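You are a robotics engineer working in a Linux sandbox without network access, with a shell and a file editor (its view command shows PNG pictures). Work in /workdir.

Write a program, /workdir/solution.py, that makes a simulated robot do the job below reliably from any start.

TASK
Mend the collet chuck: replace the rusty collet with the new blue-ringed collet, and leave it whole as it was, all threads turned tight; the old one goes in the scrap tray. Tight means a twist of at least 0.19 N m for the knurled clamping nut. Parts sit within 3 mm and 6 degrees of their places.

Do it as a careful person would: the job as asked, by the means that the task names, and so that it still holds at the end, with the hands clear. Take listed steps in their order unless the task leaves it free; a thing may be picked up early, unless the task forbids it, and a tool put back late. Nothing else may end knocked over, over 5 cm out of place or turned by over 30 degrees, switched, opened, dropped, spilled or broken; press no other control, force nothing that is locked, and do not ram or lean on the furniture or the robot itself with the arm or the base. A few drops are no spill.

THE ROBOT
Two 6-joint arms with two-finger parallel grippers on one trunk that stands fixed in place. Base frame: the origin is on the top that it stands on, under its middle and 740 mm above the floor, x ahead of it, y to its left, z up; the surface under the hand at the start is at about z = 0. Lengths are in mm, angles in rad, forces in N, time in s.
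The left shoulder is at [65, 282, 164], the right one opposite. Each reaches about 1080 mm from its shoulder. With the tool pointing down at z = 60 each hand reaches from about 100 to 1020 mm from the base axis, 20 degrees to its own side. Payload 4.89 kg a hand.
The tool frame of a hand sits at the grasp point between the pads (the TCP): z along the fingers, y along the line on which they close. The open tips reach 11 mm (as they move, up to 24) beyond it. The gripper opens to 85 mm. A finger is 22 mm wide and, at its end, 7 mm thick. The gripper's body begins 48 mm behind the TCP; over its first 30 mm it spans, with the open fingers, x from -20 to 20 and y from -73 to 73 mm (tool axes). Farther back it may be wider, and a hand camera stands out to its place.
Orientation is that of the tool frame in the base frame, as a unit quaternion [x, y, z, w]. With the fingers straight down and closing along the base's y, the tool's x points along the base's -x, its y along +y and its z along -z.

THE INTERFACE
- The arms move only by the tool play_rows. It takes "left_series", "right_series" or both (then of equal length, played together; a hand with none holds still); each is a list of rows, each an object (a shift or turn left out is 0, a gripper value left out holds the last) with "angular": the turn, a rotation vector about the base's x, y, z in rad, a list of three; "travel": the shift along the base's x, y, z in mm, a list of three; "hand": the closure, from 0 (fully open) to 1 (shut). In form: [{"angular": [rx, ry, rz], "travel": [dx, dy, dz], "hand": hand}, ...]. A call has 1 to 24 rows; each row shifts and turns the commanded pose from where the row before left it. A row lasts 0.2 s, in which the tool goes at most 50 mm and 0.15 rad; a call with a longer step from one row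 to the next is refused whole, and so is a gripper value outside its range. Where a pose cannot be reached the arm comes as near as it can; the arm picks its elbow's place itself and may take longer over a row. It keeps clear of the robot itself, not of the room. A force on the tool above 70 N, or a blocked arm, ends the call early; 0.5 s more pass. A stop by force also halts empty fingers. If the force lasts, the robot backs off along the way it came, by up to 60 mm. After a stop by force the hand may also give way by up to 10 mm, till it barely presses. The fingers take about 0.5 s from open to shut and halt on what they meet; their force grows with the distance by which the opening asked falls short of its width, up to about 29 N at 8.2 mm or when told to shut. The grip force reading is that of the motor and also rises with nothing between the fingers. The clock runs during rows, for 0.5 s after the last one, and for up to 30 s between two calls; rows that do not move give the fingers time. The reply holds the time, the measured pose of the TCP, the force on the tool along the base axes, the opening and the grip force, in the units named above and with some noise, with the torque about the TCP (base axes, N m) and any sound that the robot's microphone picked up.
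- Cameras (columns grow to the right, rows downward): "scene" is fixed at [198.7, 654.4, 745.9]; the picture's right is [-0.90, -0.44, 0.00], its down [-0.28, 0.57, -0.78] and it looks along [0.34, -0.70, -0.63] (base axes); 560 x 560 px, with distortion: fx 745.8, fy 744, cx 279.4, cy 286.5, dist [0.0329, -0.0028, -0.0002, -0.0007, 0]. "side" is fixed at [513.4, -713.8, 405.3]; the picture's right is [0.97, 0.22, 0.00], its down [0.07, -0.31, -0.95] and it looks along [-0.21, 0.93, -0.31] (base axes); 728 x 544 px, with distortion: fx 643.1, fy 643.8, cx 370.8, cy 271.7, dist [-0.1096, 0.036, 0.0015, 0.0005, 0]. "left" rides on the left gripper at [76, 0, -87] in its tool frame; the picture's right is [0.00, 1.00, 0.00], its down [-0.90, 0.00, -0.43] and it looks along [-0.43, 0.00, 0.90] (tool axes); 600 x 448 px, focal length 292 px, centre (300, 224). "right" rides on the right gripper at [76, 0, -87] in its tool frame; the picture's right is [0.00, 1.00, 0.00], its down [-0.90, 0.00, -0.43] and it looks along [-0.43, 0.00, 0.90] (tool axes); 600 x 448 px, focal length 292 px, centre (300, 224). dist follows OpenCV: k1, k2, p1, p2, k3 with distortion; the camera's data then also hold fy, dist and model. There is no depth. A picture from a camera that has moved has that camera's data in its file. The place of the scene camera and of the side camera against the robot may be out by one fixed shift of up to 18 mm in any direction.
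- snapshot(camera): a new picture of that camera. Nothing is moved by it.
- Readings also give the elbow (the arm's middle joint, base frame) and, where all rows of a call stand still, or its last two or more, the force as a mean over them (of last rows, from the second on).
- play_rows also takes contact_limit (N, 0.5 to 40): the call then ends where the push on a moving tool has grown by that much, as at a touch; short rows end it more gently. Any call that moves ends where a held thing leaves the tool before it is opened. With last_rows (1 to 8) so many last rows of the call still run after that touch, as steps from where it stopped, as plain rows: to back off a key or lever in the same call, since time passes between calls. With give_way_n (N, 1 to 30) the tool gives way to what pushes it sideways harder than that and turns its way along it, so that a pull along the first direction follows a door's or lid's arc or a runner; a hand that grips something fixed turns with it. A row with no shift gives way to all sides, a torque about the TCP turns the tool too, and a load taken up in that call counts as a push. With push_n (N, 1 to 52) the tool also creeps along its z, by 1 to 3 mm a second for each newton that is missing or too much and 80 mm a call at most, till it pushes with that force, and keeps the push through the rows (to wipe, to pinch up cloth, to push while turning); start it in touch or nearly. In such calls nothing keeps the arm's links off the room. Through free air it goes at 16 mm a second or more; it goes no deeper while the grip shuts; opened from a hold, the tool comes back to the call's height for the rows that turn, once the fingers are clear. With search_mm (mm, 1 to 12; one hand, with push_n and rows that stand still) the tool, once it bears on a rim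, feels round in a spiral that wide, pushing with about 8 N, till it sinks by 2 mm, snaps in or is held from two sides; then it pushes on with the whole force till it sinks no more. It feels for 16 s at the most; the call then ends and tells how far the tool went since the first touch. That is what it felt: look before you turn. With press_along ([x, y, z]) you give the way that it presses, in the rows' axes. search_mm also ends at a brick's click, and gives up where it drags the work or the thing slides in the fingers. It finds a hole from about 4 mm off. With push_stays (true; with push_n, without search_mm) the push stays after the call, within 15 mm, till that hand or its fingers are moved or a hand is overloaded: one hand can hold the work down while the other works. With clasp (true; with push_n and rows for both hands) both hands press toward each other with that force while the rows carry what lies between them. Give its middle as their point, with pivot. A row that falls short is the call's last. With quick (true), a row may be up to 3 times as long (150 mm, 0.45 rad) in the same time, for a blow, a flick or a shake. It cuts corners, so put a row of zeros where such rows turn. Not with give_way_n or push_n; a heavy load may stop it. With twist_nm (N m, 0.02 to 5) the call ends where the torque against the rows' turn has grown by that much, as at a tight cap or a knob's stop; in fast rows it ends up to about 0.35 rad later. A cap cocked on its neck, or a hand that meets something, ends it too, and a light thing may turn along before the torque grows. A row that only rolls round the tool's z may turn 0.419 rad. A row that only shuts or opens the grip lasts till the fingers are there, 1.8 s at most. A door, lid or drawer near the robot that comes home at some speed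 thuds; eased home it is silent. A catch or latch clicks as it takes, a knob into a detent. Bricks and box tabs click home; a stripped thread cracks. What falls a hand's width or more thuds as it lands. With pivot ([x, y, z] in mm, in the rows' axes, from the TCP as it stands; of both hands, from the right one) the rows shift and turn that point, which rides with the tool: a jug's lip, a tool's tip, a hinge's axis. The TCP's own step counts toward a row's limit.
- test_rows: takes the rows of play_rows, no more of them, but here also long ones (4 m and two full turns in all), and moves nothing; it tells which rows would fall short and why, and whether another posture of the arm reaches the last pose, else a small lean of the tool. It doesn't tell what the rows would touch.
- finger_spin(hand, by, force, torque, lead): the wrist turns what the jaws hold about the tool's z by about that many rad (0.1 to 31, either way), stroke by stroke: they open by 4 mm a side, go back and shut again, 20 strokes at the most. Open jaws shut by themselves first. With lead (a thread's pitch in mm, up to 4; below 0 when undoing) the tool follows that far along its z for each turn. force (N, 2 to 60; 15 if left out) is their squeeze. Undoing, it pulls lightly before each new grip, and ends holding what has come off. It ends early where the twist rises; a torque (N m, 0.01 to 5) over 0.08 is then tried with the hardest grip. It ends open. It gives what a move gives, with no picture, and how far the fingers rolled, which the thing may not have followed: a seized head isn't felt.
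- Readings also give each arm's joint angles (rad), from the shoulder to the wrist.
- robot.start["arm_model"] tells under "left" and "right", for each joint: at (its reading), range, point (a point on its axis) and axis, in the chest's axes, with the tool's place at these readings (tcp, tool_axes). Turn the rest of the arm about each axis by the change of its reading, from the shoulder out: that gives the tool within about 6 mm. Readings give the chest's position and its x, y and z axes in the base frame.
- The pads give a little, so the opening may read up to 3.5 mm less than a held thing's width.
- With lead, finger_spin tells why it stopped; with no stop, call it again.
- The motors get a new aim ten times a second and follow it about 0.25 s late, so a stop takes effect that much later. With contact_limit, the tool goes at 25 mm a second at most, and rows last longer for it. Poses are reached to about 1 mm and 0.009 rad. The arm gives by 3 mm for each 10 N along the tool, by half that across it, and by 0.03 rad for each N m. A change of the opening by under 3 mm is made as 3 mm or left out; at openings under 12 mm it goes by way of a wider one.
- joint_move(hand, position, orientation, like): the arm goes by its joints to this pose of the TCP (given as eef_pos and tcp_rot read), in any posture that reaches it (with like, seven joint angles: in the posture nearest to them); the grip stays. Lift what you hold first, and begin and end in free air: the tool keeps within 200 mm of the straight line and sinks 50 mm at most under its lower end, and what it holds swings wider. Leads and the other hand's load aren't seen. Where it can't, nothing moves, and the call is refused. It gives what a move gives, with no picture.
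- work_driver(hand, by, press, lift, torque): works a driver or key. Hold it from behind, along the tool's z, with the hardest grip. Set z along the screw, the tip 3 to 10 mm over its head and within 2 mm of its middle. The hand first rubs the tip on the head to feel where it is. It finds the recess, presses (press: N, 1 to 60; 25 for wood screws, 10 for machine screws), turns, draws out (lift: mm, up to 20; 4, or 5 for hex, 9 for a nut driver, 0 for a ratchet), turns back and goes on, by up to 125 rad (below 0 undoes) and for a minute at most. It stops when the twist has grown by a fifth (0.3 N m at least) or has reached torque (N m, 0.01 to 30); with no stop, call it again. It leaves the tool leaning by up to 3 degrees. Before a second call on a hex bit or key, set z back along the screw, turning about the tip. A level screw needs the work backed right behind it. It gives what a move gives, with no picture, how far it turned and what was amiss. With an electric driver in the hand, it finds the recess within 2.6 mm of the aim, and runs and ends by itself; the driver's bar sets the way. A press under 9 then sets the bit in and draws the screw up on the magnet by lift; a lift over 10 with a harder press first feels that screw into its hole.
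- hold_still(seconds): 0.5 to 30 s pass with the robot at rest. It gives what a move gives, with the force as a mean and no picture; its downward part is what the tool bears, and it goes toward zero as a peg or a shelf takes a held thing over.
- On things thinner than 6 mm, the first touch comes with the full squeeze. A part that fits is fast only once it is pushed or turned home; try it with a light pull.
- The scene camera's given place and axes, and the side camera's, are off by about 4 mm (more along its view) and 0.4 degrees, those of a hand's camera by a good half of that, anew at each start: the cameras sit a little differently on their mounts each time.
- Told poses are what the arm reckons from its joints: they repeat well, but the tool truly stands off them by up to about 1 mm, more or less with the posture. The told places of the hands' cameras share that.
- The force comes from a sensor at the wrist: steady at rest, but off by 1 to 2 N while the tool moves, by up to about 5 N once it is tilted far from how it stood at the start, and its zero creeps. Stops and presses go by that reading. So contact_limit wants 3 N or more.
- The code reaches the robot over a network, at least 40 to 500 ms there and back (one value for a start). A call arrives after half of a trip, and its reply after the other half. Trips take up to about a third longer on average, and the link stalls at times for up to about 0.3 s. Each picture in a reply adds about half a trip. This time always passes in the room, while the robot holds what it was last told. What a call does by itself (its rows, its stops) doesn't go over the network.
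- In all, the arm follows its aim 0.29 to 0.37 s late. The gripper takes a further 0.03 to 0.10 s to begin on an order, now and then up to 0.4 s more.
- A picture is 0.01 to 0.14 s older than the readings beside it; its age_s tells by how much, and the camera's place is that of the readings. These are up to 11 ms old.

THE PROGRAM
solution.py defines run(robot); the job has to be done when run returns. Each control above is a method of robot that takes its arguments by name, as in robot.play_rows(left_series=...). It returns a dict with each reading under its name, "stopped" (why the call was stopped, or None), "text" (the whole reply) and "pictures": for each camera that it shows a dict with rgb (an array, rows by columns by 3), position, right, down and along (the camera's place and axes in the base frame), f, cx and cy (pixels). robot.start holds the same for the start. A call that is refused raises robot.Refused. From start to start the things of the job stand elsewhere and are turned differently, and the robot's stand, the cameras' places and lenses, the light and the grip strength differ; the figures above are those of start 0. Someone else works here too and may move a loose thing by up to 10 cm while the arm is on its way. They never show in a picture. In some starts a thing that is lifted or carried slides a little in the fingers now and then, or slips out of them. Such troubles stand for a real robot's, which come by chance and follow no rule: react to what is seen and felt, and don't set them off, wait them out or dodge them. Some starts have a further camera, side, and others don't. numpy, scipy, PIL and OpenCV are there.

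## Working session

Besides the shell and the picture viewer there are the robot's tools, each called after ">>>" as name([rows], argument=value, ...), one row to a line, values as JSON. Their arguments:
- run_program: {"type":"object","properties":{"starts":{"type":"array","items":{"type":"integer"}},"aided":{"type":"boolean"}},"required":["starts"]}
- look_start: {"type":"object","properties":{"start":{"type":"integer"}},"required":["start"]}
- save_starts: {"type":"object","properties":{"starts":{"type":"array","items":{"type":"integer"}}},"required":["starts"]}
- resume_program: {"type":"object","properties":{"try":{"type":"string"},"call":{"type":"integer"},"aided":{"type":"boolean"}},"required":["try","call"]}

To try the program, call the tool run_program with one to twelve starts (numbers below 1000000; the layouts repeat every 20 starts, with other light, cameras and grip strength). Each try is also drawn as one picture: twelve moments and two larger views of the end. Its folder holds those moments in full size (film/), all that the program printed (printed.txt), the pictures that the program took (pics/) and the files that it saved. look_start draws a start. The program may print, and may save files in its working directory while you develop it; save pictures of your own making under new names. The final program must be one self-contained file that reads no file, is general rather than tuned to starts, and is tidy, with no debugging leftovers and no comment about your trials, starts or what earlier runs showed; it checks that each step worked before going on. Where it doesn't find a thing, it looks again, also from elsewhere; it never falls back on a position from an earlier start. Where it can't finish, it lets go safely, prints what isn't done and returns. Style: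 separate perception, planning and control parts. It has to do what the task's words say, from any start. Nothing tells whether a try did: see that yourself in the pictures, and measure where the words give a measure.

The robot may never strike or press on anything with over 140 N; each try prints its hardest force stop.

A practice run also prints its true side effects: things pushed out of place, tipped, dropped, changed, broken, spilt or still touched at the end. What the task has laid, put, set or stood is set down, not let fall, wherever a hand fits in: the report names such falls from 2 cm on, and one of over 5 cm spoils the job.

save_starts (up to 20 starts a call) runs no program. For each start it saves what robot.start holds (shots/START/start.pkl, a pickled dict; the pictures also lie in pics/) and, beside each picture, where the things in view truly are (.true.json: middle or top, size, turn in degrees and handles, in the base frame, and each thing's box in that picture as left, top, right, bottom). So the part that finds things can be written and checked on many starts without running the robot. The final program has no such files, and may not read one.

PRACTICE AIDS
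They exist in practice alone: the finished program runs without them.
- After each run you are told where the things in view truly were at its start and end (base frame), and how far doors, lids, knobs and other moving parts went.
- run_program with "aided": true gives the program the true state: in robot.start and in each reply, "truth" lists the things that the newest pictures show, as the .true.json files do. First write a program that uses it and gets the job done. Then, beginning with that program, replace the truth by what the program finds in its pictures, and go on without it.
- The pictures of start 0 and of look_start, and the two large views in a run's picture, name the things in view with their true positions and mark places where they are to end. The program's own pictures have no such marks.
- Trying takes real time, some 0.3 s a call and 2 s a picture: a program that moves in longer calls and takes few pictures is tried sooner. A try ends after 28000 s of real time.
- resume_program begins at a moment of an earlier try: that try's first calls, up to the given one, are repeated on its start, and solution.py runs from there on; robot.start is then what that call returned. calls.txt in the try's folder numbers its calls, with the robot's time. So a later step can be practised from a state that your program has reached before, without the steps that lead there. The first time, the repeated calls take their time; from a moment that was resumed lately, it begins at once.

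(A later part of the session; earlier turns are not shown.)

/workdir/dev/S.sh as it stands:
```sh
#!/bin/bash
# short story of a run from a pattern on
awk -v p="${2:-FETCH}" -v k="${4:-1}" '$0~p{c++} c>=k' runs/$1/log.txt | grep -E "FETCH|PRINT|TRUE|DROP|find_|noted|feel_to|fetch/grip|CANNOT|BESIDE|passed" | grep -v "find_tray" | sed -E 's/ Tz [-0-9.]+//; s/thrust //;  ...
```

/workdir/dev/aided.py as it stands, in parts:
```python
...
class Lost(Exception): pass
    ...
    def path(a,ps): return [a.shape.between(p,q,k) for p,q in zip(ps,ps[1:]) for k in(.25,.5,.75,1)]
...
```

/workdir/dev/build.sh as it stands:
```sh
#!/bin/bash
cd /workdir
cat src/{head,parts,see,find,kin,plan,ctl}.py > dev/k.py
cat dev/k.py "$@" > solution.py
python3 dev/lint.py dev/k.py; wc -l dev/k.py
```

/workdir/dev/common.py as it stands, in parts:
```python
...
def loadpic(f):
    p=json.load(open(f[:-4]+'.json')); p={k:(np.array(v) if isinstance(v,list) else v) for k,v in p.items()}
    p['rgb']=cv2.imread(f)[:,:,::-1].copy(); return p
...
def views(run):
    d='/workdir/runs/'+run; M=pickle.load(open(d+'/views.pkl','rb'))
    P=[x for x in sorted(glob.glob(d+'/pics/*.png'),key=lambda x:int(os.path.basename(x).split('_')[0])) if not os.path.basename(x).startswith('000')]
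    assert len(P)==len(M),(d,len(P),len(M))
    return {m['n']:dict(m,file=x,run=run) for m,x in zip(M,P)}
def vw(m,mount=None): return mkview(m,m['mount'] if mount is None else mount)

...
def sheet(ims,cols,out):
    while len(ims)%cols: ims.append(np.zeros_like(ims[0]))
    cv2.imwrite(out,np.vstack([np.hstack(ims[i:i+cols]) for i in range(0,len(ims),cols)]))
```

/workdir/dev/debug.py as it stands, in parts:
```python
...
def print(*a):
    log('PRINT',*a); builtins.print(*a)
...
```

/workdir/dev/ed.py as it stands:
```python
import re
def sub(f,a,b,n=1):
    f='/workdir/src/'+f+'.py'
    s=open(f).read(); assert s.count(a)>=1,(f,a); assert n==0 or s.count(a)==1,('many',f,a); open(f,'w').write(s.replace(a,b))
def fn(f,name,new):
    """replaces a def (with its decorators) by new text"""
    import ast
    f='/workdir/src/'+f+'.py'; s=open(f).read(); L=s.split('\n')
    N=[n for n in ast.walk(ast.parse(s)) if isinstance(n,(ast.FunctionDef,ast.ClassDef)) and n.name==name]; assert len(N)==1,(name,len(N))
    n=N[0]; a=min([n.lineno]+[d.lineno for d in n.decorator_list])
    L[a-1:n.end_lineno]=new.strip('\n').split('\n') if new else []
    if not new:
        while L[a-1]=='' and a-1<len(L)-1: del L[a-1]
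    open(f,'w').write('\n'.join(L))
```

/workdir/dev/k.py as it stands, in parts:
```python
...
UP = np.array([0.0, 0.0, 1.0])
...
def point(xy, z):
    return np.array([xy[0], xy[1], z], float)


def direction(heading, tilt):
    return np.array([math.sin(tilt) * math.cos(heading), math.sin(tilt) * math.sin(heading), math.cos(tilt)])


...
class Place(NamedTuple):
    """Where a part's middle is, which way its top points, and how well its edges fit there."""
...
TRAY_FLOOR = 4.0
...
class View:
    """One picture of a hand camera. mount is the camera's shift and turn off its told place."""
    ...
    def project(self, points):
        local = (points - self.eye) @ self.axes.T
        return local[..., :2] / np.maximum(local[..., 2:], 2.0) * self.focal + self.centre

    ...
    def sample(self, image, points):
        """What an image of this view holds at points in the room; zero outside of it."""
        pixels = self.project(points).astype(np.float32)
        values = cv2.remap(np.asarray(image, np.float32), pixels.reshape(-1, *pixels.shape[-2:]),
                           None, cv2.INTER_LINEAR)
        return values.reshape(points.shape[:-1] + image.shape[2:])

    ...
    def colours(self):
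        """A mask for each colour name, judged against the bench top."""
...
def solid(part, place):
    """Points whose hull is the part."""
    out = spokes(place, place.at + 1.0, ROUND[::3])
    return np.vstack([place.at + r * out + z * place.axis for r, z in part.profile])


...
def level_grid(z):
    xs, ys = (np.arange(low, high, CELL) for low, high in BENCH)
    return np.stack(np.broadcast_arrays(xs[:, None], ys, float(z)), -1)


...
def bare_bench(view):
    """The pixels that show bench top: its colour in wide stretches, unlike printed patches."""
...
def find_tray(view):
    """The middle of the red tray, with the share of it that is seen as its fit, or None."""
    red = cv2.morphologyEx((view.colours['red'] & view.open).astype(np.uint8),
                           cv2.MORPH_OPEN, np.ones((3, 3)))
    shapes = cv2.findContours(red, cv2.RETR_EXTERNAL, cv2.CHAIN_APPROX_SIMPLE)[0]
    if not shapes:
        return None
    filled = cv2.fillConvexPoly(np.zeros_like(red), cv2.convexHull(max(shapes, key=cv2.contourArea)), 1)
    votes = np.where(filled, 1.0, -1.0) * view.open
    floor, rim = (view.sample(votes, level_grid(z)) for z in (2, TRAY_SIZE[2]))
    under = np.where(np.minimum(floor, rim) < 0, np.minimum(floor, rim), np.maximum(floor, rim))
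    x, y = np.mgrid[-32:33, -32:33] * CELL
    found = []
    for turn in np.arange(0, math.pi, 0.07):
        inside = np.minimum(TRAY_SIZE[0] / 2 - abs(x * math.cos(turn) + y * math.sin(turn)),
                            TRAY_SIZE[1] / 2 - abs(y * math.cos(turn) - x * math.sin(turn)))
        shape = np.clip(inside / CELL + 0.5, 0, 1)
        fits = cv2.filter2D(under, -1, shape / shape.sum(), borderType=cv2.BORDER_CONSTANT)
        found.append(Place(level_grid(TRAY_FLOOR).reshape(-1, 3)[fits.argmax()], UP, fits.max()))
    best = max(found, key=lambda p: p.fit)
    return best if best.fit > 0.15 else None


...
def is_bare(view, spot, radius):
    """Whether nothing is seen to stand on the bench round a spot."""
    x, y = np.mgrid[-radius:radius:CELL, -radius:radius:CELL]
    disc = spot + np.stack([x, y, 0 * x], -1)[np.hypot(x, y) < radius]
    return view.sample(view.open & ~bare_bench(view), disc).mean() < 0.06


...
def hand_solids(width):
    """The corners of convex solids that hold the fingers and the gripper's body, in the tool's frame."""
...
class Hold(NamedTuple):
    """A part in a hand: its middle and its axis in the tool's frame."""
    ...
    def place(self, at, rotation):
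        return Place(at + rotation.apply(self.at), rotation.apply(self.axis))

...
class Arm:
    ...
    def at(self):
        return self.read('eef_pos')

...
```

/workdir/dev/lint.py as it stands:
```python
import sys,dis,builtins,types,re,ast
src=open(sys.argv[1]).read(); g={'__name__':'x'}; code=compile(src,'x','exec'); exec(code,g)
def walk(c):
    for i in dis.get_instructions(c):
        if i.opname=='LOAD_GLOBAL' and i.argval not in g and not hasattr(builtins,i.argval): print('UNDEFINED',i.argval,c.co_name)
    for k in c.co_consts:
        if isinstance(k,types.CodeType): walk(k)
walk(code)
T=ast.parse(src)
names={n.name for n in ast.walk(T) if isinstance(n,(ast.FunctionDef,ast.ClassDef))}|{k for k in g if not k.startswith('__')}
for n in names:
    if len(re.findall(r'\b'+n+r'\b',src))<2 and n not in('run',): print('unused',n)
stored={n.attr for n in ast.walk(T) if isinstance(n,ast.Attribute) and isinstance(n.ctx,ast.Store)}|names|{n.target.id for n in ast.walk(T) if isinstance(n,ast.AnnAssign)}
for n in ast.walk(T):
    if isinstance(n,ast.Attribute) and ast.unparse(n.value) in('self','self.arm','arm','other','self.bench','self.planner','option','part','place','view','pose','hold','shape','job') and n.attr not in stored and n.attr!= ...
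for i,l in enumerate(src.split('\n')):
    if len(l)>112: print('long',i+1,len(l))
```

>>> run_program(starts=[24,30,33,29,38,25,26,20])

```text
start 24: the program ran to its end; ended at 744 s after 232 calls; force stops 0; side effects: none; picture: runs/020_start24/film.png
truly, at the start (base frame, mm): new blue-ringed collet middle [98.0, 235.0, 22.0], turned -154.0 degrees; brass thrust ring middle [220.0, 100.0, 94.0], turned -90.0 degrees; knurled clamping nut middle [220.0, 100.0, 85.0], turned -90.0 degrees; rusty collet middle [220.0, 100.0, 69.0], turned -90.0 degrees; scrap tray top [204.0, -133.0, 4.0], turned -61.0 degrees; leaflet middle [497.0, 158.0, 133.0], turned -82.0 degrees; masking tape middle [560.0, 620.0, 13.0], turned -72.0 degrees; new yellow-ringed collet middle [240.0, 414.0, 27.0], turned -90.0 degrees
truly, at the end (base frame, mm): new blue-ringed collet middle [220.0, 100.0, 69.0], turned -155.0 degrees; brass thrust ring middle [220.0, 100.0, 94.0], turned -43.0 degrees; knurled clamping nut middle [220.0, 100.0, 85.0], turned -21.0 degrees; rusty collet middle [205.0, -133.0, 26.0], turned -112.0 degrees; scrap tray top [204.0, -133.0, 4.0], turned -61.0 degrees; new green-ringed collet middle [240.0, 286.0, 27.0], turned -90.0 degrees; scrap tray middle [204.0, -133.0, 15.0], turned -61.0 degrees; leaflet middle [497.0, 158.0, 133.0], turned -82.0 degrees; new yellow-ringed collet middle [240.0, 414.0, 27.0], turned -90.0 degrees
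Done: find the chuck, the scrap tray and the new collet.
Done: take off the nut.
Done: take off the thrust ring.
Done: put the rusty collet in the tray.
Done: put in the new collet.
Done: put on the thrust ring.
Done: put on the nut and tighten it.
The nut bore a twist of 0.33 N m.

start 30: the program ran to its end; ended at 744 s after 246 calls; force stops 0; side effects: none; picture: runs/020_start30/film.png
truly, at the start (base frame, mm): new blue-ringed collet middle [188.0, 355.0, 22.0], turned 125.0 degrees; brass thrust ring middle [270.0, 100.0, 94.0], turned -90.0 degrees; knurled clamping nut middle [270.0, 100.0, 85.0], turned -90.0 degrees; rusty collet middle [270.0, 100.0, 69.0], turned -90.0 degrees; scrap tray top [383.0, -210.0, 4.0], turned -122.0 degrees; masking tape middle [610.0, 620.0, 13.0], turned -72.0 degrees; leaflet middle [545.0, 160.0, 133.0], turned -100.0 degrees; new yellow-ringed collet middle [290.0, 414.0, 27.0], turned -90.0 degrees; scrap tray middle [383.0, -210.0, 15.0], turned -122.0 degrees; new green-ringed collet middle [290.0, 286.0, 27.0], turned -90.0 degrees
truly, at the end (base frame, mm): new blue-ringed collet middle [270.0, 100.0, 69.0], turned 80.0 degrees; brass thrust ring middle [270.0, 100.0, 94.0], turned -136.0 degrees; knurled clamping nut middle [270.0, 100.0, 85.0], turned -22.0 degrees; rusty collet middle [384.0, -208.0, 26.0], turned -112.0 degrees; scrap tray top [383.0, -210.0, 4.0], turned -122.0 degrees; scrap tray middle [383.0, -210.0, 15.0], turned -122.0 degrees; new green-ringed collet middle [290.0, 286.0, 27.0], turned -90.0 degrees; leaflet middle [545.0, 160.0, 133.0], turned -100.0 degrees; new yellow-ringed collet middle [290.0, 414.0, 27.0], turned -90.0 degrees
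Done: find the chuck, the scrap tray and the new collet.
Done: take off the nut.
Done: take off the thrust ring.
Done: put the rusty collet in the tray.
Done: put in the new collet.
Done: put on the thrust ring.
Done: put on the nut and tighten it.
The nut bore a twist of 0.36 N m.

start 33: the program ran to its end; ended at 713 s after 251 calls; force stops 0; side effects: none; picture: runs/020_start33/film.png
truly, at the start (base frame, mm): new blue-ringed collet middle [136.0, 20.0, 22.0], turned -32.0 degrees; brass thrust ring middle [270.0, 0.0, 94.0], turned -90.0 degrees; knurled clamping nut middle [270.0, 0.0, 85.0], turned -90.0 degrees; rusty collet middle [270.0, 0.0, 69.0], turned -90.0 degrees; scrap tray top [408.0, -270.0, 4.0], turned -118.0 degrees; leaflet middle [447.0, 110.0, 133.0], turned -88.0 degrees; scrap tray middle [408.0, -270.0, 15.0], turned -118.0 degrees; new green-ringed collet middle [290.0, 186.0, 27.0], turned -90.0 degrees; new yellow-ringed collet middle [290.0, 314.0, 27.0], turned -90.0 degrees
truly, at the end (base frame, mm): new blue-ringed collet middle [270.0, 0.0, 69.0], turned -8.0 degrees; brass thrust ring middle [270.0, 0.0, 94.0], turned -112.0 degrees; knurled clamping nut middle [270.0, 0.0, 85.0], turned 116.0 degrees; rusty collet middle [410.0, -274.0, 26.0], turned -90.0 degrees; scrap tray top [408.0, -270.0, 4.0], turned -118.0 degrees; leaflet middle [447.0, 110.0, 133.0], turned -88.0 degrees; new green-ringed collet middle [290.0, 186.0, 27.0], turned -90.0 degrees; new yellow-ringed collet middle [290.0, 314.0, 27.0], turned -90.0 degrees; scrap tray middle [408.0, -270.0, 15.0], turned -118.0 degrees
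Done: find the chuck, the scrap tray and the new collet.
Done: take off the nut.
Done: take off the thrust ring.
Done: put the rusty collet in the tray.
Done: put in the new collet.
Done: put on the thrust ring.
Done: put on the nut and tighten it.
The nut bore a twist of 0.30 N m.

start 29: the program ran to its end; ended at 626 s after 195 calls; force stops 0; side effects: none; picture: runs/020_start29/film.png
truly, at the start (base frame, mm): new blue-ringed collet middle [375.0, 50.0, 22.0], turned 42.0 degrees; brass thrust ring middle [270.0, -50.0, 94.0], turned -90.0 degrees; knurled clamping nut middle [270.0, -50.0, 85.0], turned -90.0 degrees; rusty collet middle [270.0, -50.0, 69.0], turned -90.0 degrees; scrap tray top [186.0, -264.0, 4.0], turned -104.0 degrees; leaflet middle [563.0, -134.0, 133.0], turned -85.0 degrees; new green-ringed collet middle [290.0, 136.0, 27.0], turned -90.0 degrees; new yellow-ringed collet middle [290.0, 264.0, 27.0], turned -90.0 degrees; masking tape middle [610.0, 470.0, 13.0], turned -72.0 degrees
truly, at the end (base frame, mm): new blue-ringed collet middle [270.0, -50.0, 69.0], turned 20.0 degrees; brass thrust ring middle [271.0, -50.0, 94.0], turned -135.0 degrees; knurled clamping nut middle [270.0, -50.0, 85.0], turned 26.0 degrees; rusty collet middle [204.0, -262.0, 26.0], turned -90.0 degrees; scrap tray top [186.0, -264.0, 4.0], turned -104.0 degrees; new green-ringed collet middle [290.0, 136.0, 27.0], turned -90.0 degrees; leaflet middle [563.0, -134.0, 133.0], turned -85.0 degrees; scrap tray middle [186.0, -264.0, 15.0], turned -104.0 degrees; new yellow-ringed collet middle [290.0, 264.0, 27.0], turned -90.0 degrees
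Done: find the chuck, the scrap tray and the new collet.
Done: take off the nut.
Done: take off the thrust ring.
Done: put the rusty collet in the tray.
Done: put in the new collet.
Done: put on the thrust ring.
Done: put on the nut and tighten it.
The nut bore a twist of 0.31 N m.

start 38: the program ran to its end; ended at 627 s after 213 calls; force stops 0; side effects: none; picture: runs/020_start38/film.png
truly, at the start (base frame, mm): new blue-ringed collet middle [318.0, 142.0, 22.0], turned -70.0 degrees; brass thrust ring middle [220.0, -50.0, 94.0], turned -90.0 degrees; knurled clamping nut middle [220.0, -50.0, 85.0], turned -90.0 degrees; rusty collet middle [220.0, -50.0, 69.0], turned -90.0 degrees; leaflet middle [494.0, -35.0, 133.0], turned -94.0 degrees; new green-ringed collet middle [240.0, 136.0, 27.0], turned -90.0 degrees; new yellow-ringed collet middle [240.0, 264.0, 27.0], turned -90.0 degrees
truly, at the end (base frame, mm): new blue-ringed collet middle [219.0, -50.0, 69.0], turned -64.0 degrees; brass thrust ring middle [220.0, -50.0, 94.0], turned -43.0 degrees; knurled clamping nut middle [220.0, -50.0, 85.0], turned 10.0 degrees; rusty collet middle [135.0, -245.0, 26.0], turned -83.0 degrees; scrap tray top [135.0, -244.0, 4.0], turned -94.0 degrees; new green-ringed collet middle [240.0, 136.0, 27.0], turned -90.0 degrees; leaflet middle [494.0, -35.0, 133.0], turned -94.0 degrees; scrap tray middle [135.0, -244.0, 15.0], turned -94.0 degrees; new yellow-ringed collet middle [240.0, 264.0, 27.0], turned -90.0 degrees
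Done: find the chuck, the scrap tray and the new collet.
Done: take off the nut.
Done: take off the thrust ring.
The rusty collet: it slipped out of the fingers.
Done: put the rusty collet in the tray.
Done: put in the new collet.
Done: put on the thrust ring.
Done: put on the nut and tighten it.
The nut bore a twist of 0.40 N m.

start 25: the program ran to its end; ended at 555 s after 191 calls; force stops 0; side effects: none; picture: runs/020_start25/film.png
truly, at the start (base frame, mm): new blue-ringed collet middle [299.0, 114.0, 22.0], turned -141.0 degrees; brass thrust ring middle [170.0, 0.0, 94.0], turned -90.0 degrees; knurled clamping nut middle [170.0, 0.0, 85.0], turned -90.0 degrees; rusty collet middle [170.0, 0.0, 69.0], turned -90.0 degrees; scrap tray top [63.0, -184.0, 4.0], turned -117.0 degrees; leaflet middle [474.0, -11.0, 133.0], turned -79.0 degrees; masking tape middle [510.0, 520.0, 13.0], turned -72.0 degrees; new green-ringed collet middle [190.0, 186.0, 27.0], turned -90.0 degrees
truly, at the end (base frame, mm): new blue-ringed collet middle [170.0, 0.0, 69.0], turned -163.0 degrees; brass thrust ring middle [171.0, 0.0, 94.0], turned -1.0 degrees; knurled clamping nut middle [170.0, 0.0, 85.0], turned 29.0 degrees; rusty collet middle [58.0, -184.0, 26.0], turned -112.0 degrees; scrap tray top [63.0, -184.0, 4.0], turned -117.0 degrees; new green-ringed collet middle [190.0, 186.0, 27.0], turned -90.0 degrees; leaflet middle [474.0, -11.0, 133.0], turned -79.0 degrees; scrap tray middle [63.0, -184.0, 15.0], turned -117.0 degrees; new yellow-ringed collet middle [190.0, 314.0, 27.0], turned -90.0 degrees
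Done: find the chuck, the scrap tray and the new collet.
Done: take off the nut.
The thrust ring: it slipped out of the fingers.
Done: take off the thrust ring.
Done: put the rusty collet in the tray.
Done: put in the new collet.
Done: put on the thrust ring.
Done: put on the nut and tighten it.
The nut bore a twist of 0.30 N m.

start 26: the program ran to its end; ended at 636 s after 205 calls; force stops 0; side effects: none; picture: runs/020_start26/film.png
truly, at the start (base frame, mm): new blue-ringed collet middle [344.0, -167.0, 22.0], turned 119.0 degrees; brass thrust ring middle [220.0, -100.0, 94.0], turned -90.0 degrees; knurled clamping nut middle [220.0, -100.0, 85.0], turned -90.0 degrees; rusty collet middle [220.0, -100.0, 69.0], turned -90.0 degrees; scrap tray top [249.0, -386.0, 4.0], turned -98.0 degrees; leaflet middle [535.0, -118.0, 133.0], turned -103.0 degrees; scrap tray middle [249.0, -386.0, 15.0], turned -98.0 degrees; new green-ringed collet middle [240.0, 86.0, 27.0], turned -90.0 degrees; new yellow-ringed collet middle [240.0, 214.0, 27.0], turned -90.0 degrees
truly, at the end (base frame, mm): new blue-ringed collet middle [220.0, -100.0, 69.0], turned 119.0 degrees; brass thrust ring middle [221.0, -100.0, 94.0], turned -67.0 degrees; knurled clamping nut middle [220.0, -100.0, 85.0], turned 8.0 degrees; rusty collet middle [249.0, -391.0, 26.0], turned -90.0 degrees; scrap tray top [249.0, -386.0, 4.0], turned -98.0 degrees; new yellow-ringed collet middle [240.0, 214.0, 27.0], turned -90.0 degrees; new green-ringed collet middle [240.0, 86.0, 27.0], turned -90.0 degrees; leaflet middle [535.0, -118.0, 133.0], turned -103.0 degrees; scrap tray middle [249.0, -386.0, 15.0], turned -98.0 degrees
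Done: find the chuck, the scrap tray and the new collet.
Done: take off the nut.
Done: take off the thrust ring.
Done: put the rusty collet in the tray.
Done: put in the new collet.
Done: put on the thrust ring.
Done: put on the nut and tighten it.
The nut bore a twist of 0.36 N m.

start 20: the program ran to its end; ended at 594 s after 205 calls; force stops 0; side effects: none; picture: runs/020_start20/film.png
truly, at the start (base frame, mm): new blue-ringed collet middle [432.0, 78.0, 22.0], turned -166.0 degrees; brass thrust ring middle [320.0, 50.0, 94.0], turned -90.0 degrees; knurled clamping nut middle [320.0, 50.0, 85.0], turned -90.0 degrees; rusty collet middle [320.0, 50.0, 69.0], turned -90.0 degrees; scrap tray top [397.0, -104.0, 4.0], turned -79.0 degrees; leaflet middle [655.0, 150.0, 133.0], turned -98.0 degrees; new green-ringed collet middle [340.0, 236.0, 27.0], turned -90.0 degrees; new yellow-ringed collet middle [340.0, 364.0, 27.0], turned -90.0 degrees; scrap tray middle [397.0, -104.0, 15.0], turned -79.0 degrees
truly, at the end (base frame, mm): new blue-ringed collet middle [320.0, 50.0, 69.0], turned 173.0 degrees; brass thrust ring middle [320.0, 50.0, 94.0], turned -121.0 degrees; knurled clamping nut middle [320.0, 50.0, 85.0], turned -44.0 degrees; rusty collet middle [400.0, -99.0, 26.0], turned -90.0 degrees; scrap tray top [397.0, -104.0, 4.0], turned -79.0 degrees; new green-ringed collet middle [340.0, 236.0, 27.0], turned -90.0 degrees; scrap tray middle [397.0, -104.0, 15.0], turned -79.0 degrees; leaflet middle [655.0, 150.0, 133.0], turned -98.0 degrees; new yellow-ringed collet middle [340.0, 364.0, 27.0], turned -90.0 degrees
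Done: find the chuck, the scrap tray and the new collet.
Done: take off the nut.
The thrust ring: it slipped out of the fingers.
Done: take off the thrust ring.
Done: put the rusty collet in the tray.
Done: put in the new collet.
Done: put on the thrust ring.
Done: put on the nut and tighten it.
The nut bore a twist of 0.44 N m.
```

```bash
cd /workdir; cp -r src dev/src_020; for s in 38 25 20; do echo == $s; grep -n -B4 -A0 "PRINT The .*slipped" runs/020_start$s/log.txt | cut -c1-220; dev/S.sh 020_start$s "PRINT The .*slipped" 14; done
```

```text
== 38
123-      find_on_chuck rusty collet [220.3, -49.1, 70.3] tilt 0.03 fit 0.50 d [0.0, 0.5, 1.3] col 0.95 (0.1s)
124-116 r fetch/fetch/grip 346.2 [225.1, -44.2, 106.2] 0.79 0.29 F [2.4, -1.7, 0.7] Tz -0.02 w 32.0  
125-118 r go/travel/move 348.4 [224.3, -44.3, 151.4] 0.79 0.3 F [0.0, -0.5, -1.7] Tz -0.02 w 32.0  
126-119 r go/travel/move 351.4 [168.9, -175.6, 151.1] 0.86 0.31 F [0.2, -0.4, 0.5] Tz -0.03 w 0.0  stopped in row 12 (right hand): the held thing left the tool; the commanded
127:PRINT The rusty collet: it slipped out of the fingers.
PRINT The rusty collet: it slipped out of the fingers.
 in_tray rusty collet None 
 loose rusty collet [174.3,-140.0,22.0] fit 0.61 col 0.96 
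FETCH rusty collet at call 121
 loose rusty collet [174.3,-140.4,22.0] fit 0.67 col 0.95 
127 r close_in 367.9 [179.5,-135.8,57.3] 0.78 0.29 w 54.4 
 loose rusty collet [174.1,-140.1,22.0] fit 0.59 col 0.99 
129 r fetch 369.5 [179.4,-135.8,57.3] 0.78 0.29 w 32.3 
 held rusty collet [135.8,-244.4,87.2] fit 0.54 d [-0.3,-0.4,1.0] col 0.95 
135 r stand_on 381.4 [140.7,-239.2,61.5] 0.78 0.3 w 32.3 !
 in_tray rusty collet [135.6,-244.3,26.0] fit 0.59 col 0.98 
PRINT Done: put the rusty collet in the tray.
FETCH new collet at call 138
 loose new collet [318.1,141.9,22.0] fit 0.58 col 0.93 
== 25
95-      find_on_chuck thrust ring [169.8, 0.9, 93.4] tilt 0.01 fit 0.74 d [-0.1, -0.2, -0.9] col 1.00 (0.1s)
96-92 l fetch/fetch/grip 286.8 [170.1, 1.5, 107.6] -0.79 -0.0 F [-0.7, 0.7, 0.7] Tz 0.02 w 39.6  
97-94 l go/travel/move 289.1 [170.0, 1.4, 133.6] -0.79 -0.0 F [-0.4, -0.3, -0.6] Tz 0.0 w 39.6  
98-95 l go/travel/move 292.2 [307.2, -95.7, 133.2] -0.79 0.02 F [-0.8, 1.0, 0.0] Tz 0.0 w 0.0  stopped in row 14 (left hand): the held thing left the tool; the commanded 
99:PRINT The thrust ring: it slipped out of the fingers.
PRINT The ring: it slipped out of the fingers.
 loose ring [268.2,-131.8,4.7] fit 0.72 col 0.99 
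PRINT Done: take off the ring.
FETCH rusty collet at call 98
 on_chuck rusty collet [170.2,1.3,69.2] fit 0.52 d [0.3,0.2,0.2] col 0.99 
103 l close_in 304.4 [170.3,0.9,103.7] -0.79 0.0 w 54.4 
 on_chuck rusty collet [170.1,1.3,69.0] fit 0.51 d [0.2,0.2,-0.0] col 0.96 
105 l fetch 306.3 [170.1,0.7,103.9] -0.79 0.0 w 31.6 
 held rusty collet [58.2,-183.6,86.3] tilt 0.01 fit 0.63 d [-0.0,-0.0,-0.2] col 0.92 
114 l stand_on 325.5 [58.5,-184.2,61.2] -1.18 0.01 w 31.6 !
 in_tray rusty collet [58.1,-182.8,26.0] fit 0.59 
PRINT Done: put the rusty collet in the tray.
FETCH new collet at call 117
 loose new collet [298.4,115.1,22.0] fit 0.60 col 0.99 
== 20
99-96   LOOK left
100-      find_on_chuck thrust ring [320.7, 49.6, 93.7] tilt 0.01 fit 0.72 d [0.0, 0.1, -0.6] col 0.99 (0.1s)
101-97 l fetch/fetch/grip 303.8 [321.7, 48.7, 107.5] -0.01 -0.01 F [0.0, -0.1, 0.4] Tz -0.01 w 40.8  
102-99 l go/travel/move 306.5 [321.7, 49.0, 134.0] -0.01 -0.0 F [0.1, -0.2, -0.8] Tz -0.04 w 14.0  stopped in row 4 (left hand): the held thing left the tool; the commanded p
103:PRINT The thrust ring: it slipped out of the fingers.
PRINT The ring: it slipped out of the fingers.
 on_chuck ring [320.7,48.7,94.2] tilt 0.01 fit 0.66 d [0.1,-0.8,-0.1] col 0.99 
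FETCH ring at call 102
 on_chuck ring [320.3,48.7,94.5] tilt 0.01 fit 0.65 d [-0.3,-0.8,0.2] col 0.99 
107 l close_in 317.3 [320.3,48.7,108.9] -0.4 -0.0 w 62.5 
 on_chuck ring [320.5,49.0,94.2] tilt 0.01 fit 0.73 d [-0.2,-0.5,-0.1] col 0.99 
109 l fetch 319.5 [320.2,48.7,108.8] -0.4 -0.0 w 40.5 
 held ring [226.2,187.6,71.3] tilt 0.01 fit 0.70 d [0.2,-0.3,-0.3] col 0.97 
116 l stand_on 334.4 [226.7,187.7,22.8] -0.39 0.01 w 39.5 !
 loose ring [226.3,187.4,4.7] fit 0.72 col 0.98 
PRINT Done: take off the ring.
FETCH rusty collet at call 119
 on_chuck rusty collet [320.2,49.3,70.1] tilt 0.01 fit 0.51 d [-0.5,-0.2,1.1] col 0.99 
125 l close_in 349.0 [321.2,48.6,105.7] -0.79 -0.0 w 54.0 
```

View /workdir/runs/020_start38/film.png

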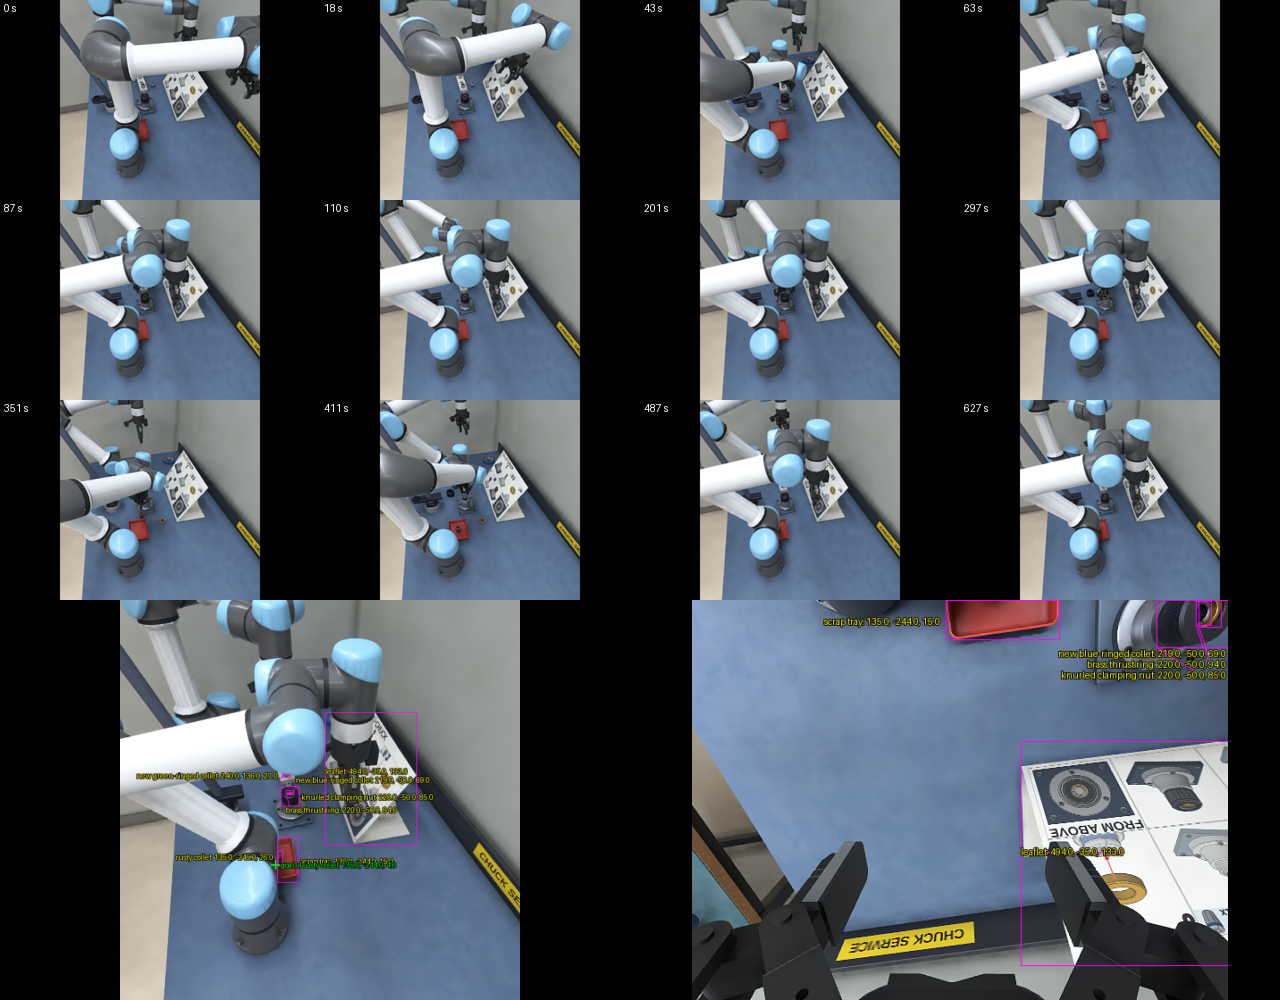

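```bash
cd /workdir; cat dev/common.py; grep -c "is_bare  False" runs/019_start*/log.txt runs/020_start*/log.txt; grep -n -B3 "is_bare  False" runs/019_start6/log.txt | cut -c1-170 | head -40
```

```text
import json,pickle,glob,numpy as np
def load(s):
    d=pickle.load(open(f'/workdir/shots/{s}/start.pkl','rb'))
    T={}
    for f in sorted(glob.glob(f'/workdir/shots/{s}/pics/*.true.json')):
        cam=f.split('_')[-1].split('.')[0]
        for t in json.load(open(f))['things']:
            if 'centre' in t:
                T.setdefault(t['name'],dict(t,cams=[]))
                if 'box' in t: T[t['name']]['cams'].append(cam)
    return d,T
import cv2
def proj(p,X):
    R=np.array([p['right'],p['down'],p['along']]); Xc=(np.atleast_2d(X)-p['position'])@R.T
    K=np.array([[p['f'],0,p['cx']],[0,p.get('fy',p['f']),p['cy']],[0,0,1]])
    uv=cv2.projectPoints(Xc.astype(float),np.zeros(3),np.zeros(3),K,np.array(p.get('dist',np.zeros(5)),float))[0][:,0]
    uv[(Xc[:,2]<10)|(np.hypot(Xc[:,0],Xc[:,1])>1.3*Xc[:,2])]=-99
    return uv
import os
def loadpic(f):
    p=json.load(open(f[:-4]+'.json')); p={k:(np.array(v) if isinstance(v,list) else v) for k,v in p.items()}
    p['rgb']=cv2.imread(f)[:,:,::-1].copy(); return p
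def dataset(pat='runs/0*'):
    out=[]
    for f in sorted(glob.glob('/workdir/'+pat+'/meta.pkl')):
        d=os.path.dirname(f); M=pickle.load(open(f,'rb'))
        P=[x for x in sorted(glob.glob(d+'/pics/*.png')) if not os.path.basename(x).startswith('000')]
        assert len(P)==len(M),(d,len(P),len(M))
        for m,x in zip(M,P): out.append(dict(m,file=x,run=os.path.basename(d)))
    return out
def mkview(m,mount=np.zeros(6)):
    import k
    return k.View(loadpic(m['file']),mount,[m['at']+k.Rotation.from_quat(m['quat']).apply(c) for c in k.hand_solids(m['w'])])
def draw(v,items,crop=None,sc=3):
    import k
    im=cv2.resize(v.rgb[:,:,::-1],None,fx=sc,fy=sc,interpolation=cv2.INTER_CUBIC)
    for part,pl in items:
        for u in v.project(k.outline(part,pl,v.eye)[0]): cv2.circle(im,tuple(np.round((u+.5)*sc-.5).astype(int).tolist()),1,(255,0,255),-1)
    if crop:
        c=np.round(v.project(items[0][1].at)*sc).astype(int); im=cv2.copyMakeBorder(im,crop,crop,crop,crop,0)[max(0,c[1]):,max(0,c[0]):][:2*crop,:2*crop]
        im=cv2.copyMakeBorder(im,0,2*crop-im.shape[0],0,2*crop-im.shape[1],0)
    return im

def views(run):
    d='/workdir/runs/'+run; M=pickle.load(open(d+'/views.pkl','rb'))
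    P=[x for x in sorted(glob.glob(d+'/pics/*.png'),key=lambda x:int(os.path.basename(x).split('_')[0])) if not os.path.basename(x).startswith('000')]
    assert len(P)==len(M),(d,len(P),len(M))
    return {m['n']:dict(m,file=x,run=run) for m,x in zip(M,P)}
def vw(m,mount=None): return mkview(m,m['mount'] if mount is None else mount)

def tplace(m,key):
    import k
    for t in m.get('truth',[]):
        if key in t['name']: return t
def crop(v,at,mm=40,size=200):
    c=v.project(np.array(at,float)); r=mm*v.focal/((np.array(at)-v.eye)@v.axes[2]); s=size/(2*r)
    M=np.array([[s,0,size/2-s*c[0]],[0,s,size/2-s*c[1]]])
    return cv2.warpAffine(v.rgb[:,:,::-1],M,(size,size),flags=cv2.INTER_CUBIC),M
def sheet(ims,cols,out):
    while len(ims)%cols: ims.append(np.zeros_like(ims[0]))
    cv2.imwrite(out,np.vstack([np.hstack(ims[i:i+cols]) for i in range(0,len(ims),cols)]))
runs/019_start0/log.txt:0
runs/019_start1/log.txt:0
runs/019_start12/log.txt:0
runs/019_start14/log.txt:0
runs/019_start3/log.txt:0
runs/019_start5/log.txt:0
runs/019_start6/log.txt:29
runs/019_start8/log.txt:0
runs/020_start20/log.txt:0
runs/020_start24/log.txt:0
runs/020_start25/log.txt:0
runs/020_start26/log.txt:0
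runs/020_start29/log.txt:0
runs/020_start30/log.txt:0
runs/020_start33/log.txt:0
runs/020_start38/log.txt:0
622-530 r go/travel/move 1677.0 [131.6, 137.7, 93.9] -0.79 0.83 F [0.1, -0.5, -2.2] Tz 0.05 w 40.9  
623-531   LOOK right
624-      find_held thrust ring [117.9, 151.9, 83.7] tilt 1.56 hd 2.35 fit 0.53 d [-0.0, 0.4, 0.6] col 0.89 (0.4s)
625:      is_bare  False  (0.0s)
--
628-535 r go/travel/move 1686.3 [359.4, 116.3, 93.8] -1.18 0.82 F [-0.1, -0.8, -0.8] Tz 0.05 w 40.9  
629-536   LOOK right
630-      find_held thrust ring [351.7, 135.0, 82.5] tilt 1.57 hd 1.96 fit 0.52 d [-0.4, 0.5, -1.0] col 0.94 (0.4s)
631:      is_bare  False  (0.0s)
632-538 r go/travel/move 1689.8 [405.9, 95.6, 94.6] -1.57 0.82 F [-0.1, -0.2, -0.6] Tz 0.08 w 40.9  
633-539   LOOK right
634-      find_held thrust ring [405.9, 116.0, 83.1] tilt 1.57 hd 1.57 fit 0.53 d [0.0, 0.2, -0.3] col 0.95 (0.4s)
635:      is_bare  False  (0.0s)
636-541 r go/travel/move 1693.8 [359.9, 169.2, 95.3] -1.18 0.81 F [-0.3, -0.7, -1.0] Tz 0.04 w 40.9  
637-542   LOOK right
638-      find_held thrust ring [352.3, 187.6, 83.4] tilt 1.58 hd 1.96 fit 0.53 d [-0.0, -0.5, -0.2] col 0.94 (0.4s)
639:      is_bare  False  (0.0s)
640-544 r go/travel/move 1700.5 [370.1, -84.2, 95.1] -1.56 0.82 F [0.3, -0.1, -0.7] Tz 0.1 w 40.9  
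641-545   LOOK right
642-      find_held thrust ring None  (0.4s)
643:      is_bare  False  (0.0s)
644-547 r go/travel/move 1705.6 [334.2, -246.0, 94.6] -1.57 0.82 F [0.0, -0.6, -0.5] Tz 0.08 w 40.9  
645-548   LOOK right
646-      find_held thrust ring None  (0.4s)
647:      is_bare  False  (0.0s)
--
658-558 r go/travel/move 1724.2 [172.3, 108.4, 95.7] -0.39 0.82 F [-0.1, 0.1, -2.3] Tz 0.08 w 40.9  
659-559   LOOK right
660-      find_held thrust ring [153.4, 116.3, 84.0] tilt 1.57 hd 2.75 fit 0.52 d [-0.4, 0.4, 0.1] col 0.93 (0.4s)
661:      is_bare  False  (0.0s)
--
675-574 r go/travel/move 1764.3 [103.6, 166.2, 95.5] 2.36 0.82 F [0.3, 1.9, 0.0] Tz -0.19 w 40.9  
676-575   LOOK right
677-      find_held thrust ring None  (0.4s)
678:      is_bare  False  (0.0s)
--
713-594 r go/travel/move 1800.5 [359.7, 115.2, 94.8] -1.18 0.82 F [-0.2, -0.5, -1.0] Tz 0.05 w 40.9  
714-595   LOOK right
715-      find_held thrust ring None  (0.4s)
716:      is_bare  False  (0.0s)
```

```bash
cd /workdir/dev; cat > t40.py <<'E'
from common import *
import k
V=views('019_start6'); ims=[]
for n in (531,536,539,545,548,559):
    m=V[n]; R=k.Rotation.from_quat(m['quat']); h=k.Hold(k.RING,m['hold'][1],m['hold'][2]); pl=h.place(m['at'],R)
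    v=k.View(loadpic(m['file']),m['mount'],[m['at']+R.apply(c) for c in k.hand_solids(m['w'])]+[k.solid(k.RING,pl)])
    im=v.rgb[:,:,::-1].copy(); bad=v.open&~k.bare_bench(v); im[bad]=im[bad]//2+np.array([0,0,100],np.uint8)
    for a in k.ROUND: cv2.circle(im,tuple(v.project(k.point(pl.at,0)+40*np.array([np.cos(a),np.sin(a),0])).astype(int).tolist()),2,(0,255,0),-1)
    ims.append(cv2.resize(im,None,fx=.7,fy=.7))
sheet(ims,3,'a.jpg')
E
python3 t40.py
```

```text
(no output)
```

View /workdir/dev/a.jpg

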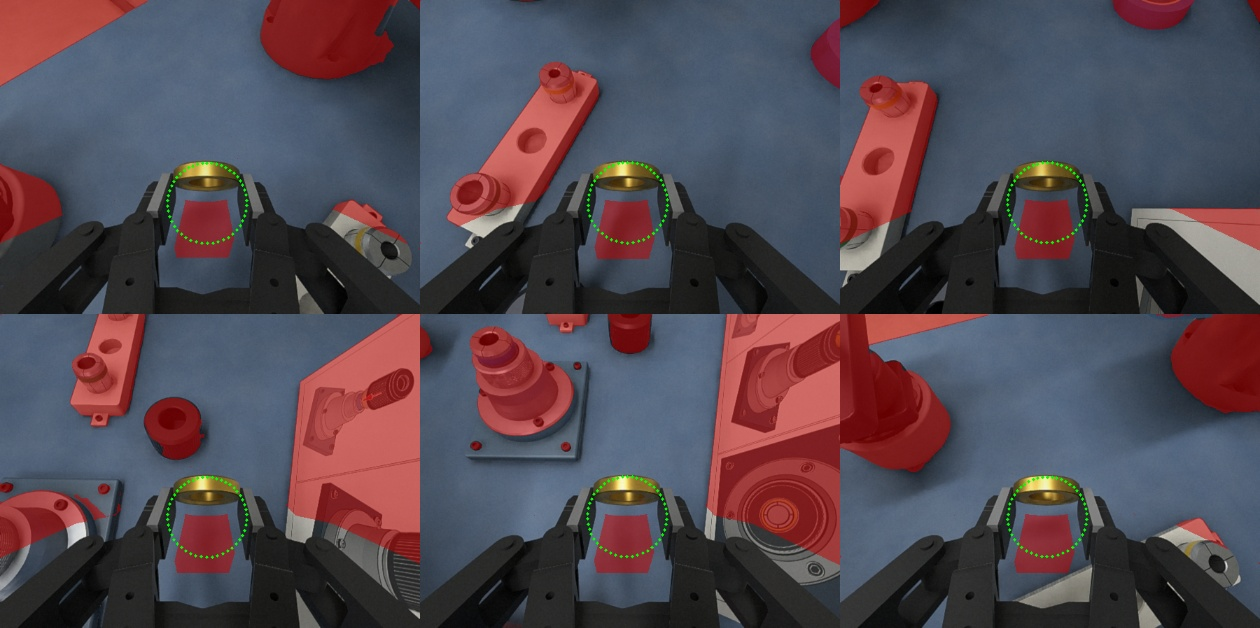

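```bash
cd /workdir; python3 - <<'E'
import sys; sys.path.insert(0,'dev')
from ed import *
sub('find',"view.sample(view.open & ~bare_bench(view), disc)","view.sample(view.open & ~view.colours['bench'], disc)")
# tray with its turn
sub('find','"""The middle of the red tray, with the share of it that is seen as its fit, or None."""',
 '"""The red tray, with its length as its axis and the share of it that is seen as its fit, or None."""')
sub('find',"        found.append(Place(level_grid(TRAY_FLOOR).reshape(-1, 3)[fits.argmax()], UP, fits.max()))",
"""        middle = level_grid(TRAY_FLOOR).reshape(-1, 3)[fits.argmax()]
        found.append(Place(middle, direction(turn, math.pi / 2), fits.max()))""")
E
dev/build.sh; cd dev; cat > t41.py <<'E'
from common import *
import k,re,math
T={24:(204,-133,-61),30:(383,-210,-122),33:(408,-270,-118),29:(186,-264,-104),38:(135,-244,-94),25:(63,-184,-117),26:(249,-386,-98),20:(397,-104,-79)}
for s,(x,y,a) in T.items():
    out=[]
    for n,m in views(f'020_start{s}').items():
        if not('scrap' in m['who'] or n<25 or ('locate' in m['who'] and math.hypot(m['at'][0]-x,m['at'][1]-y)<60)): continue
        t=k.find_tray(vw(m))
        if t and t.fit>.35: out.append('%d:%.2f(%.0f,%.0f,%.0f°)'%(n,t.fit,t.at[0]-x,t.at[1]-y,(math.degrees(math.atan2(t.axis[1],t.axis[0]))-a+90)%180-90))
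    print(s,*out)
E
python3 t41.py
```

```text
ATTR? sum 511
1584 dev/k.py
24 5:0.83(1,3,1°) 8:0.95(1,0,1°) 11:0.84(-2,0,1°) 14:0.96(1,0,-3°) 24:0.47(-2,-3,1°) 122:0.63(1,3,1°) 127:0.92(1,0,1°)
30 5:0.71(-1,-10,2°) 8:0.97(-1,2,-2°) 11:0.79(-1,-7,-2°) 14:0.94(2,2,2°) 123:0.77(-1,2,-2°) 128:0.89(-1,-1,-2°)
33 8:0.96(1,-4,2°) 11:0.79(4,-10,2°) 14:0.93(1,-4,-2°) 119:0.78(1,-1,2°) 124:0.93(1,-1,2°)
29 5:0.63(-8,-1,-4°) 8:0.94(-2,2,0°) 11:0.39(-11,14,-88°) 14:0.87(1,-1,0°) 22:0.45(-2,-4,0°) 115:0.84(-2,-1,0°) 120:0.94(-2,-1,0°)
38 5:0.70(-2,-9,-2°) 8:0.85(1,0,2°) 14:0.39(1,-3,2°) 22:0.63(-8,-6,-2°) 133:0.49(-2,0,2°) 138:0.91(1,0,2°)
25 5:0.85(4,6,1°) 8:0.91(-5,0,1°) 22:0.72(-2,-3,1°) 112:0.70(1,3,-3°) 117:0.96(1,3,1°)
26 8:0.91(1,-5,-2°) 14:0.90(1,-5,-2°) 20:0.39(4,7,86°) 124:0.67(1,1,2°) 129:0.96(1,1,2°)
20 5:0.83(3,-5,3°) 8:0.72(3,1,-1°) 11:0.92(3,-5,-1°) 14:0.96(3,4,-1°) 20:0.89(3,4,-1°) 24:0.50(-3,-2,-1°) 132:0.66(0,1,-1°) 137:0.95(0,1,-1°)
```

```bash
cd /workdir; diff -r dev/src_020 src; grep -n "width" src/plan.py src/ctl.py | cut -c1-150
```

```text
diff -r dev/src_020/find.py src/find.py
198c198
<     """The middle of the red tray, with the share of it that is seen as its fit, or None."""
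---
>     """The red tray, with its length as its axis and the share of it that is seen as its fit, or None."""
215c215,216
<         found.append(Place(level_grid(TRAY_FLOOR).reshape(-1, 3)[fits.argmax()], UP, fits.max()))
---
>         middle = level_grid(TRAY_FLOOR).reshape(-1, 3)[fits.argmax()]
>         found.append(Place(middle, direction(turn, math.pi / 2), fits.max()))
236c237
<     return view.sample(view.open & ~bare_bench(view), disc).mean() < 0.06
---
>     return view.sample(view.open & ~view.colours['bench'], disc).mean() < 0.06
src/plan.py:219:    def best(self, options, width, without=None):
src/plan.py:230:            points = np.vstack([hand_points(step.pose, width) for step in (option, *option.then)])
src/plan.py:232:            if room > -AMPLE and gap(hand_points(option.stop, width)).min() > 0:
src/ctl.py:50:    def width(self):
src/ctl.py:51:        return float(self.read('gripper_width'))
src/ctl.py:64:        if self.hold and ('left the tool' in stopped or self.width < self.hold.part.radius):
src/ctl.py:82:    def eased_rows(self, goal, width, step):
src/ctl.py:88:        if width is not None and not self.hold:
src/ctl.py:89:            rows[0]['hand'] = 1 - width / OPEN
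src/ctl.py:101:    def move(self, goal, width=None, step=ROW_MM):
src/ctl.py:105:            if self.play(self.eased_rows(goal, width, step)):
src/ctl.py:128:    def grip(self, width):
src/ctl.py:129:        self.play([{'hand': 1 - width / OPEN}])
src/ctl.py:161:        in_the_way = [self.at + self.rotation.apply(corners) for corners in hand_solids(self.width)]
src/ctl.py:209:    def travel(self, option, width=None, make_room=True):
src/ctl.py:219:                    arm.move(stop, width, GENTLE_MM if arm.hold else ROW_MM)
src/ctl.py:223:    def rate(self, options, width, part=None, side=None):
src/ctl.py:232:        return self.planner.best(handed, width, part)
src/ctl.py:234:    def go(self, options, width, part=None, side=None):
src/ctl.py:241:            option = self.rate(options, width, part, side)
src/ctl.py:245:            if self.travel(option, width):
src/ctl.py:444:        if not -6 < arm.width - 2 * part.radius < 2.5:
src/ctl.py:445:            raise Trouble(f'the fingers closed to {arm.width:.0f} mm, which is not its width')
```

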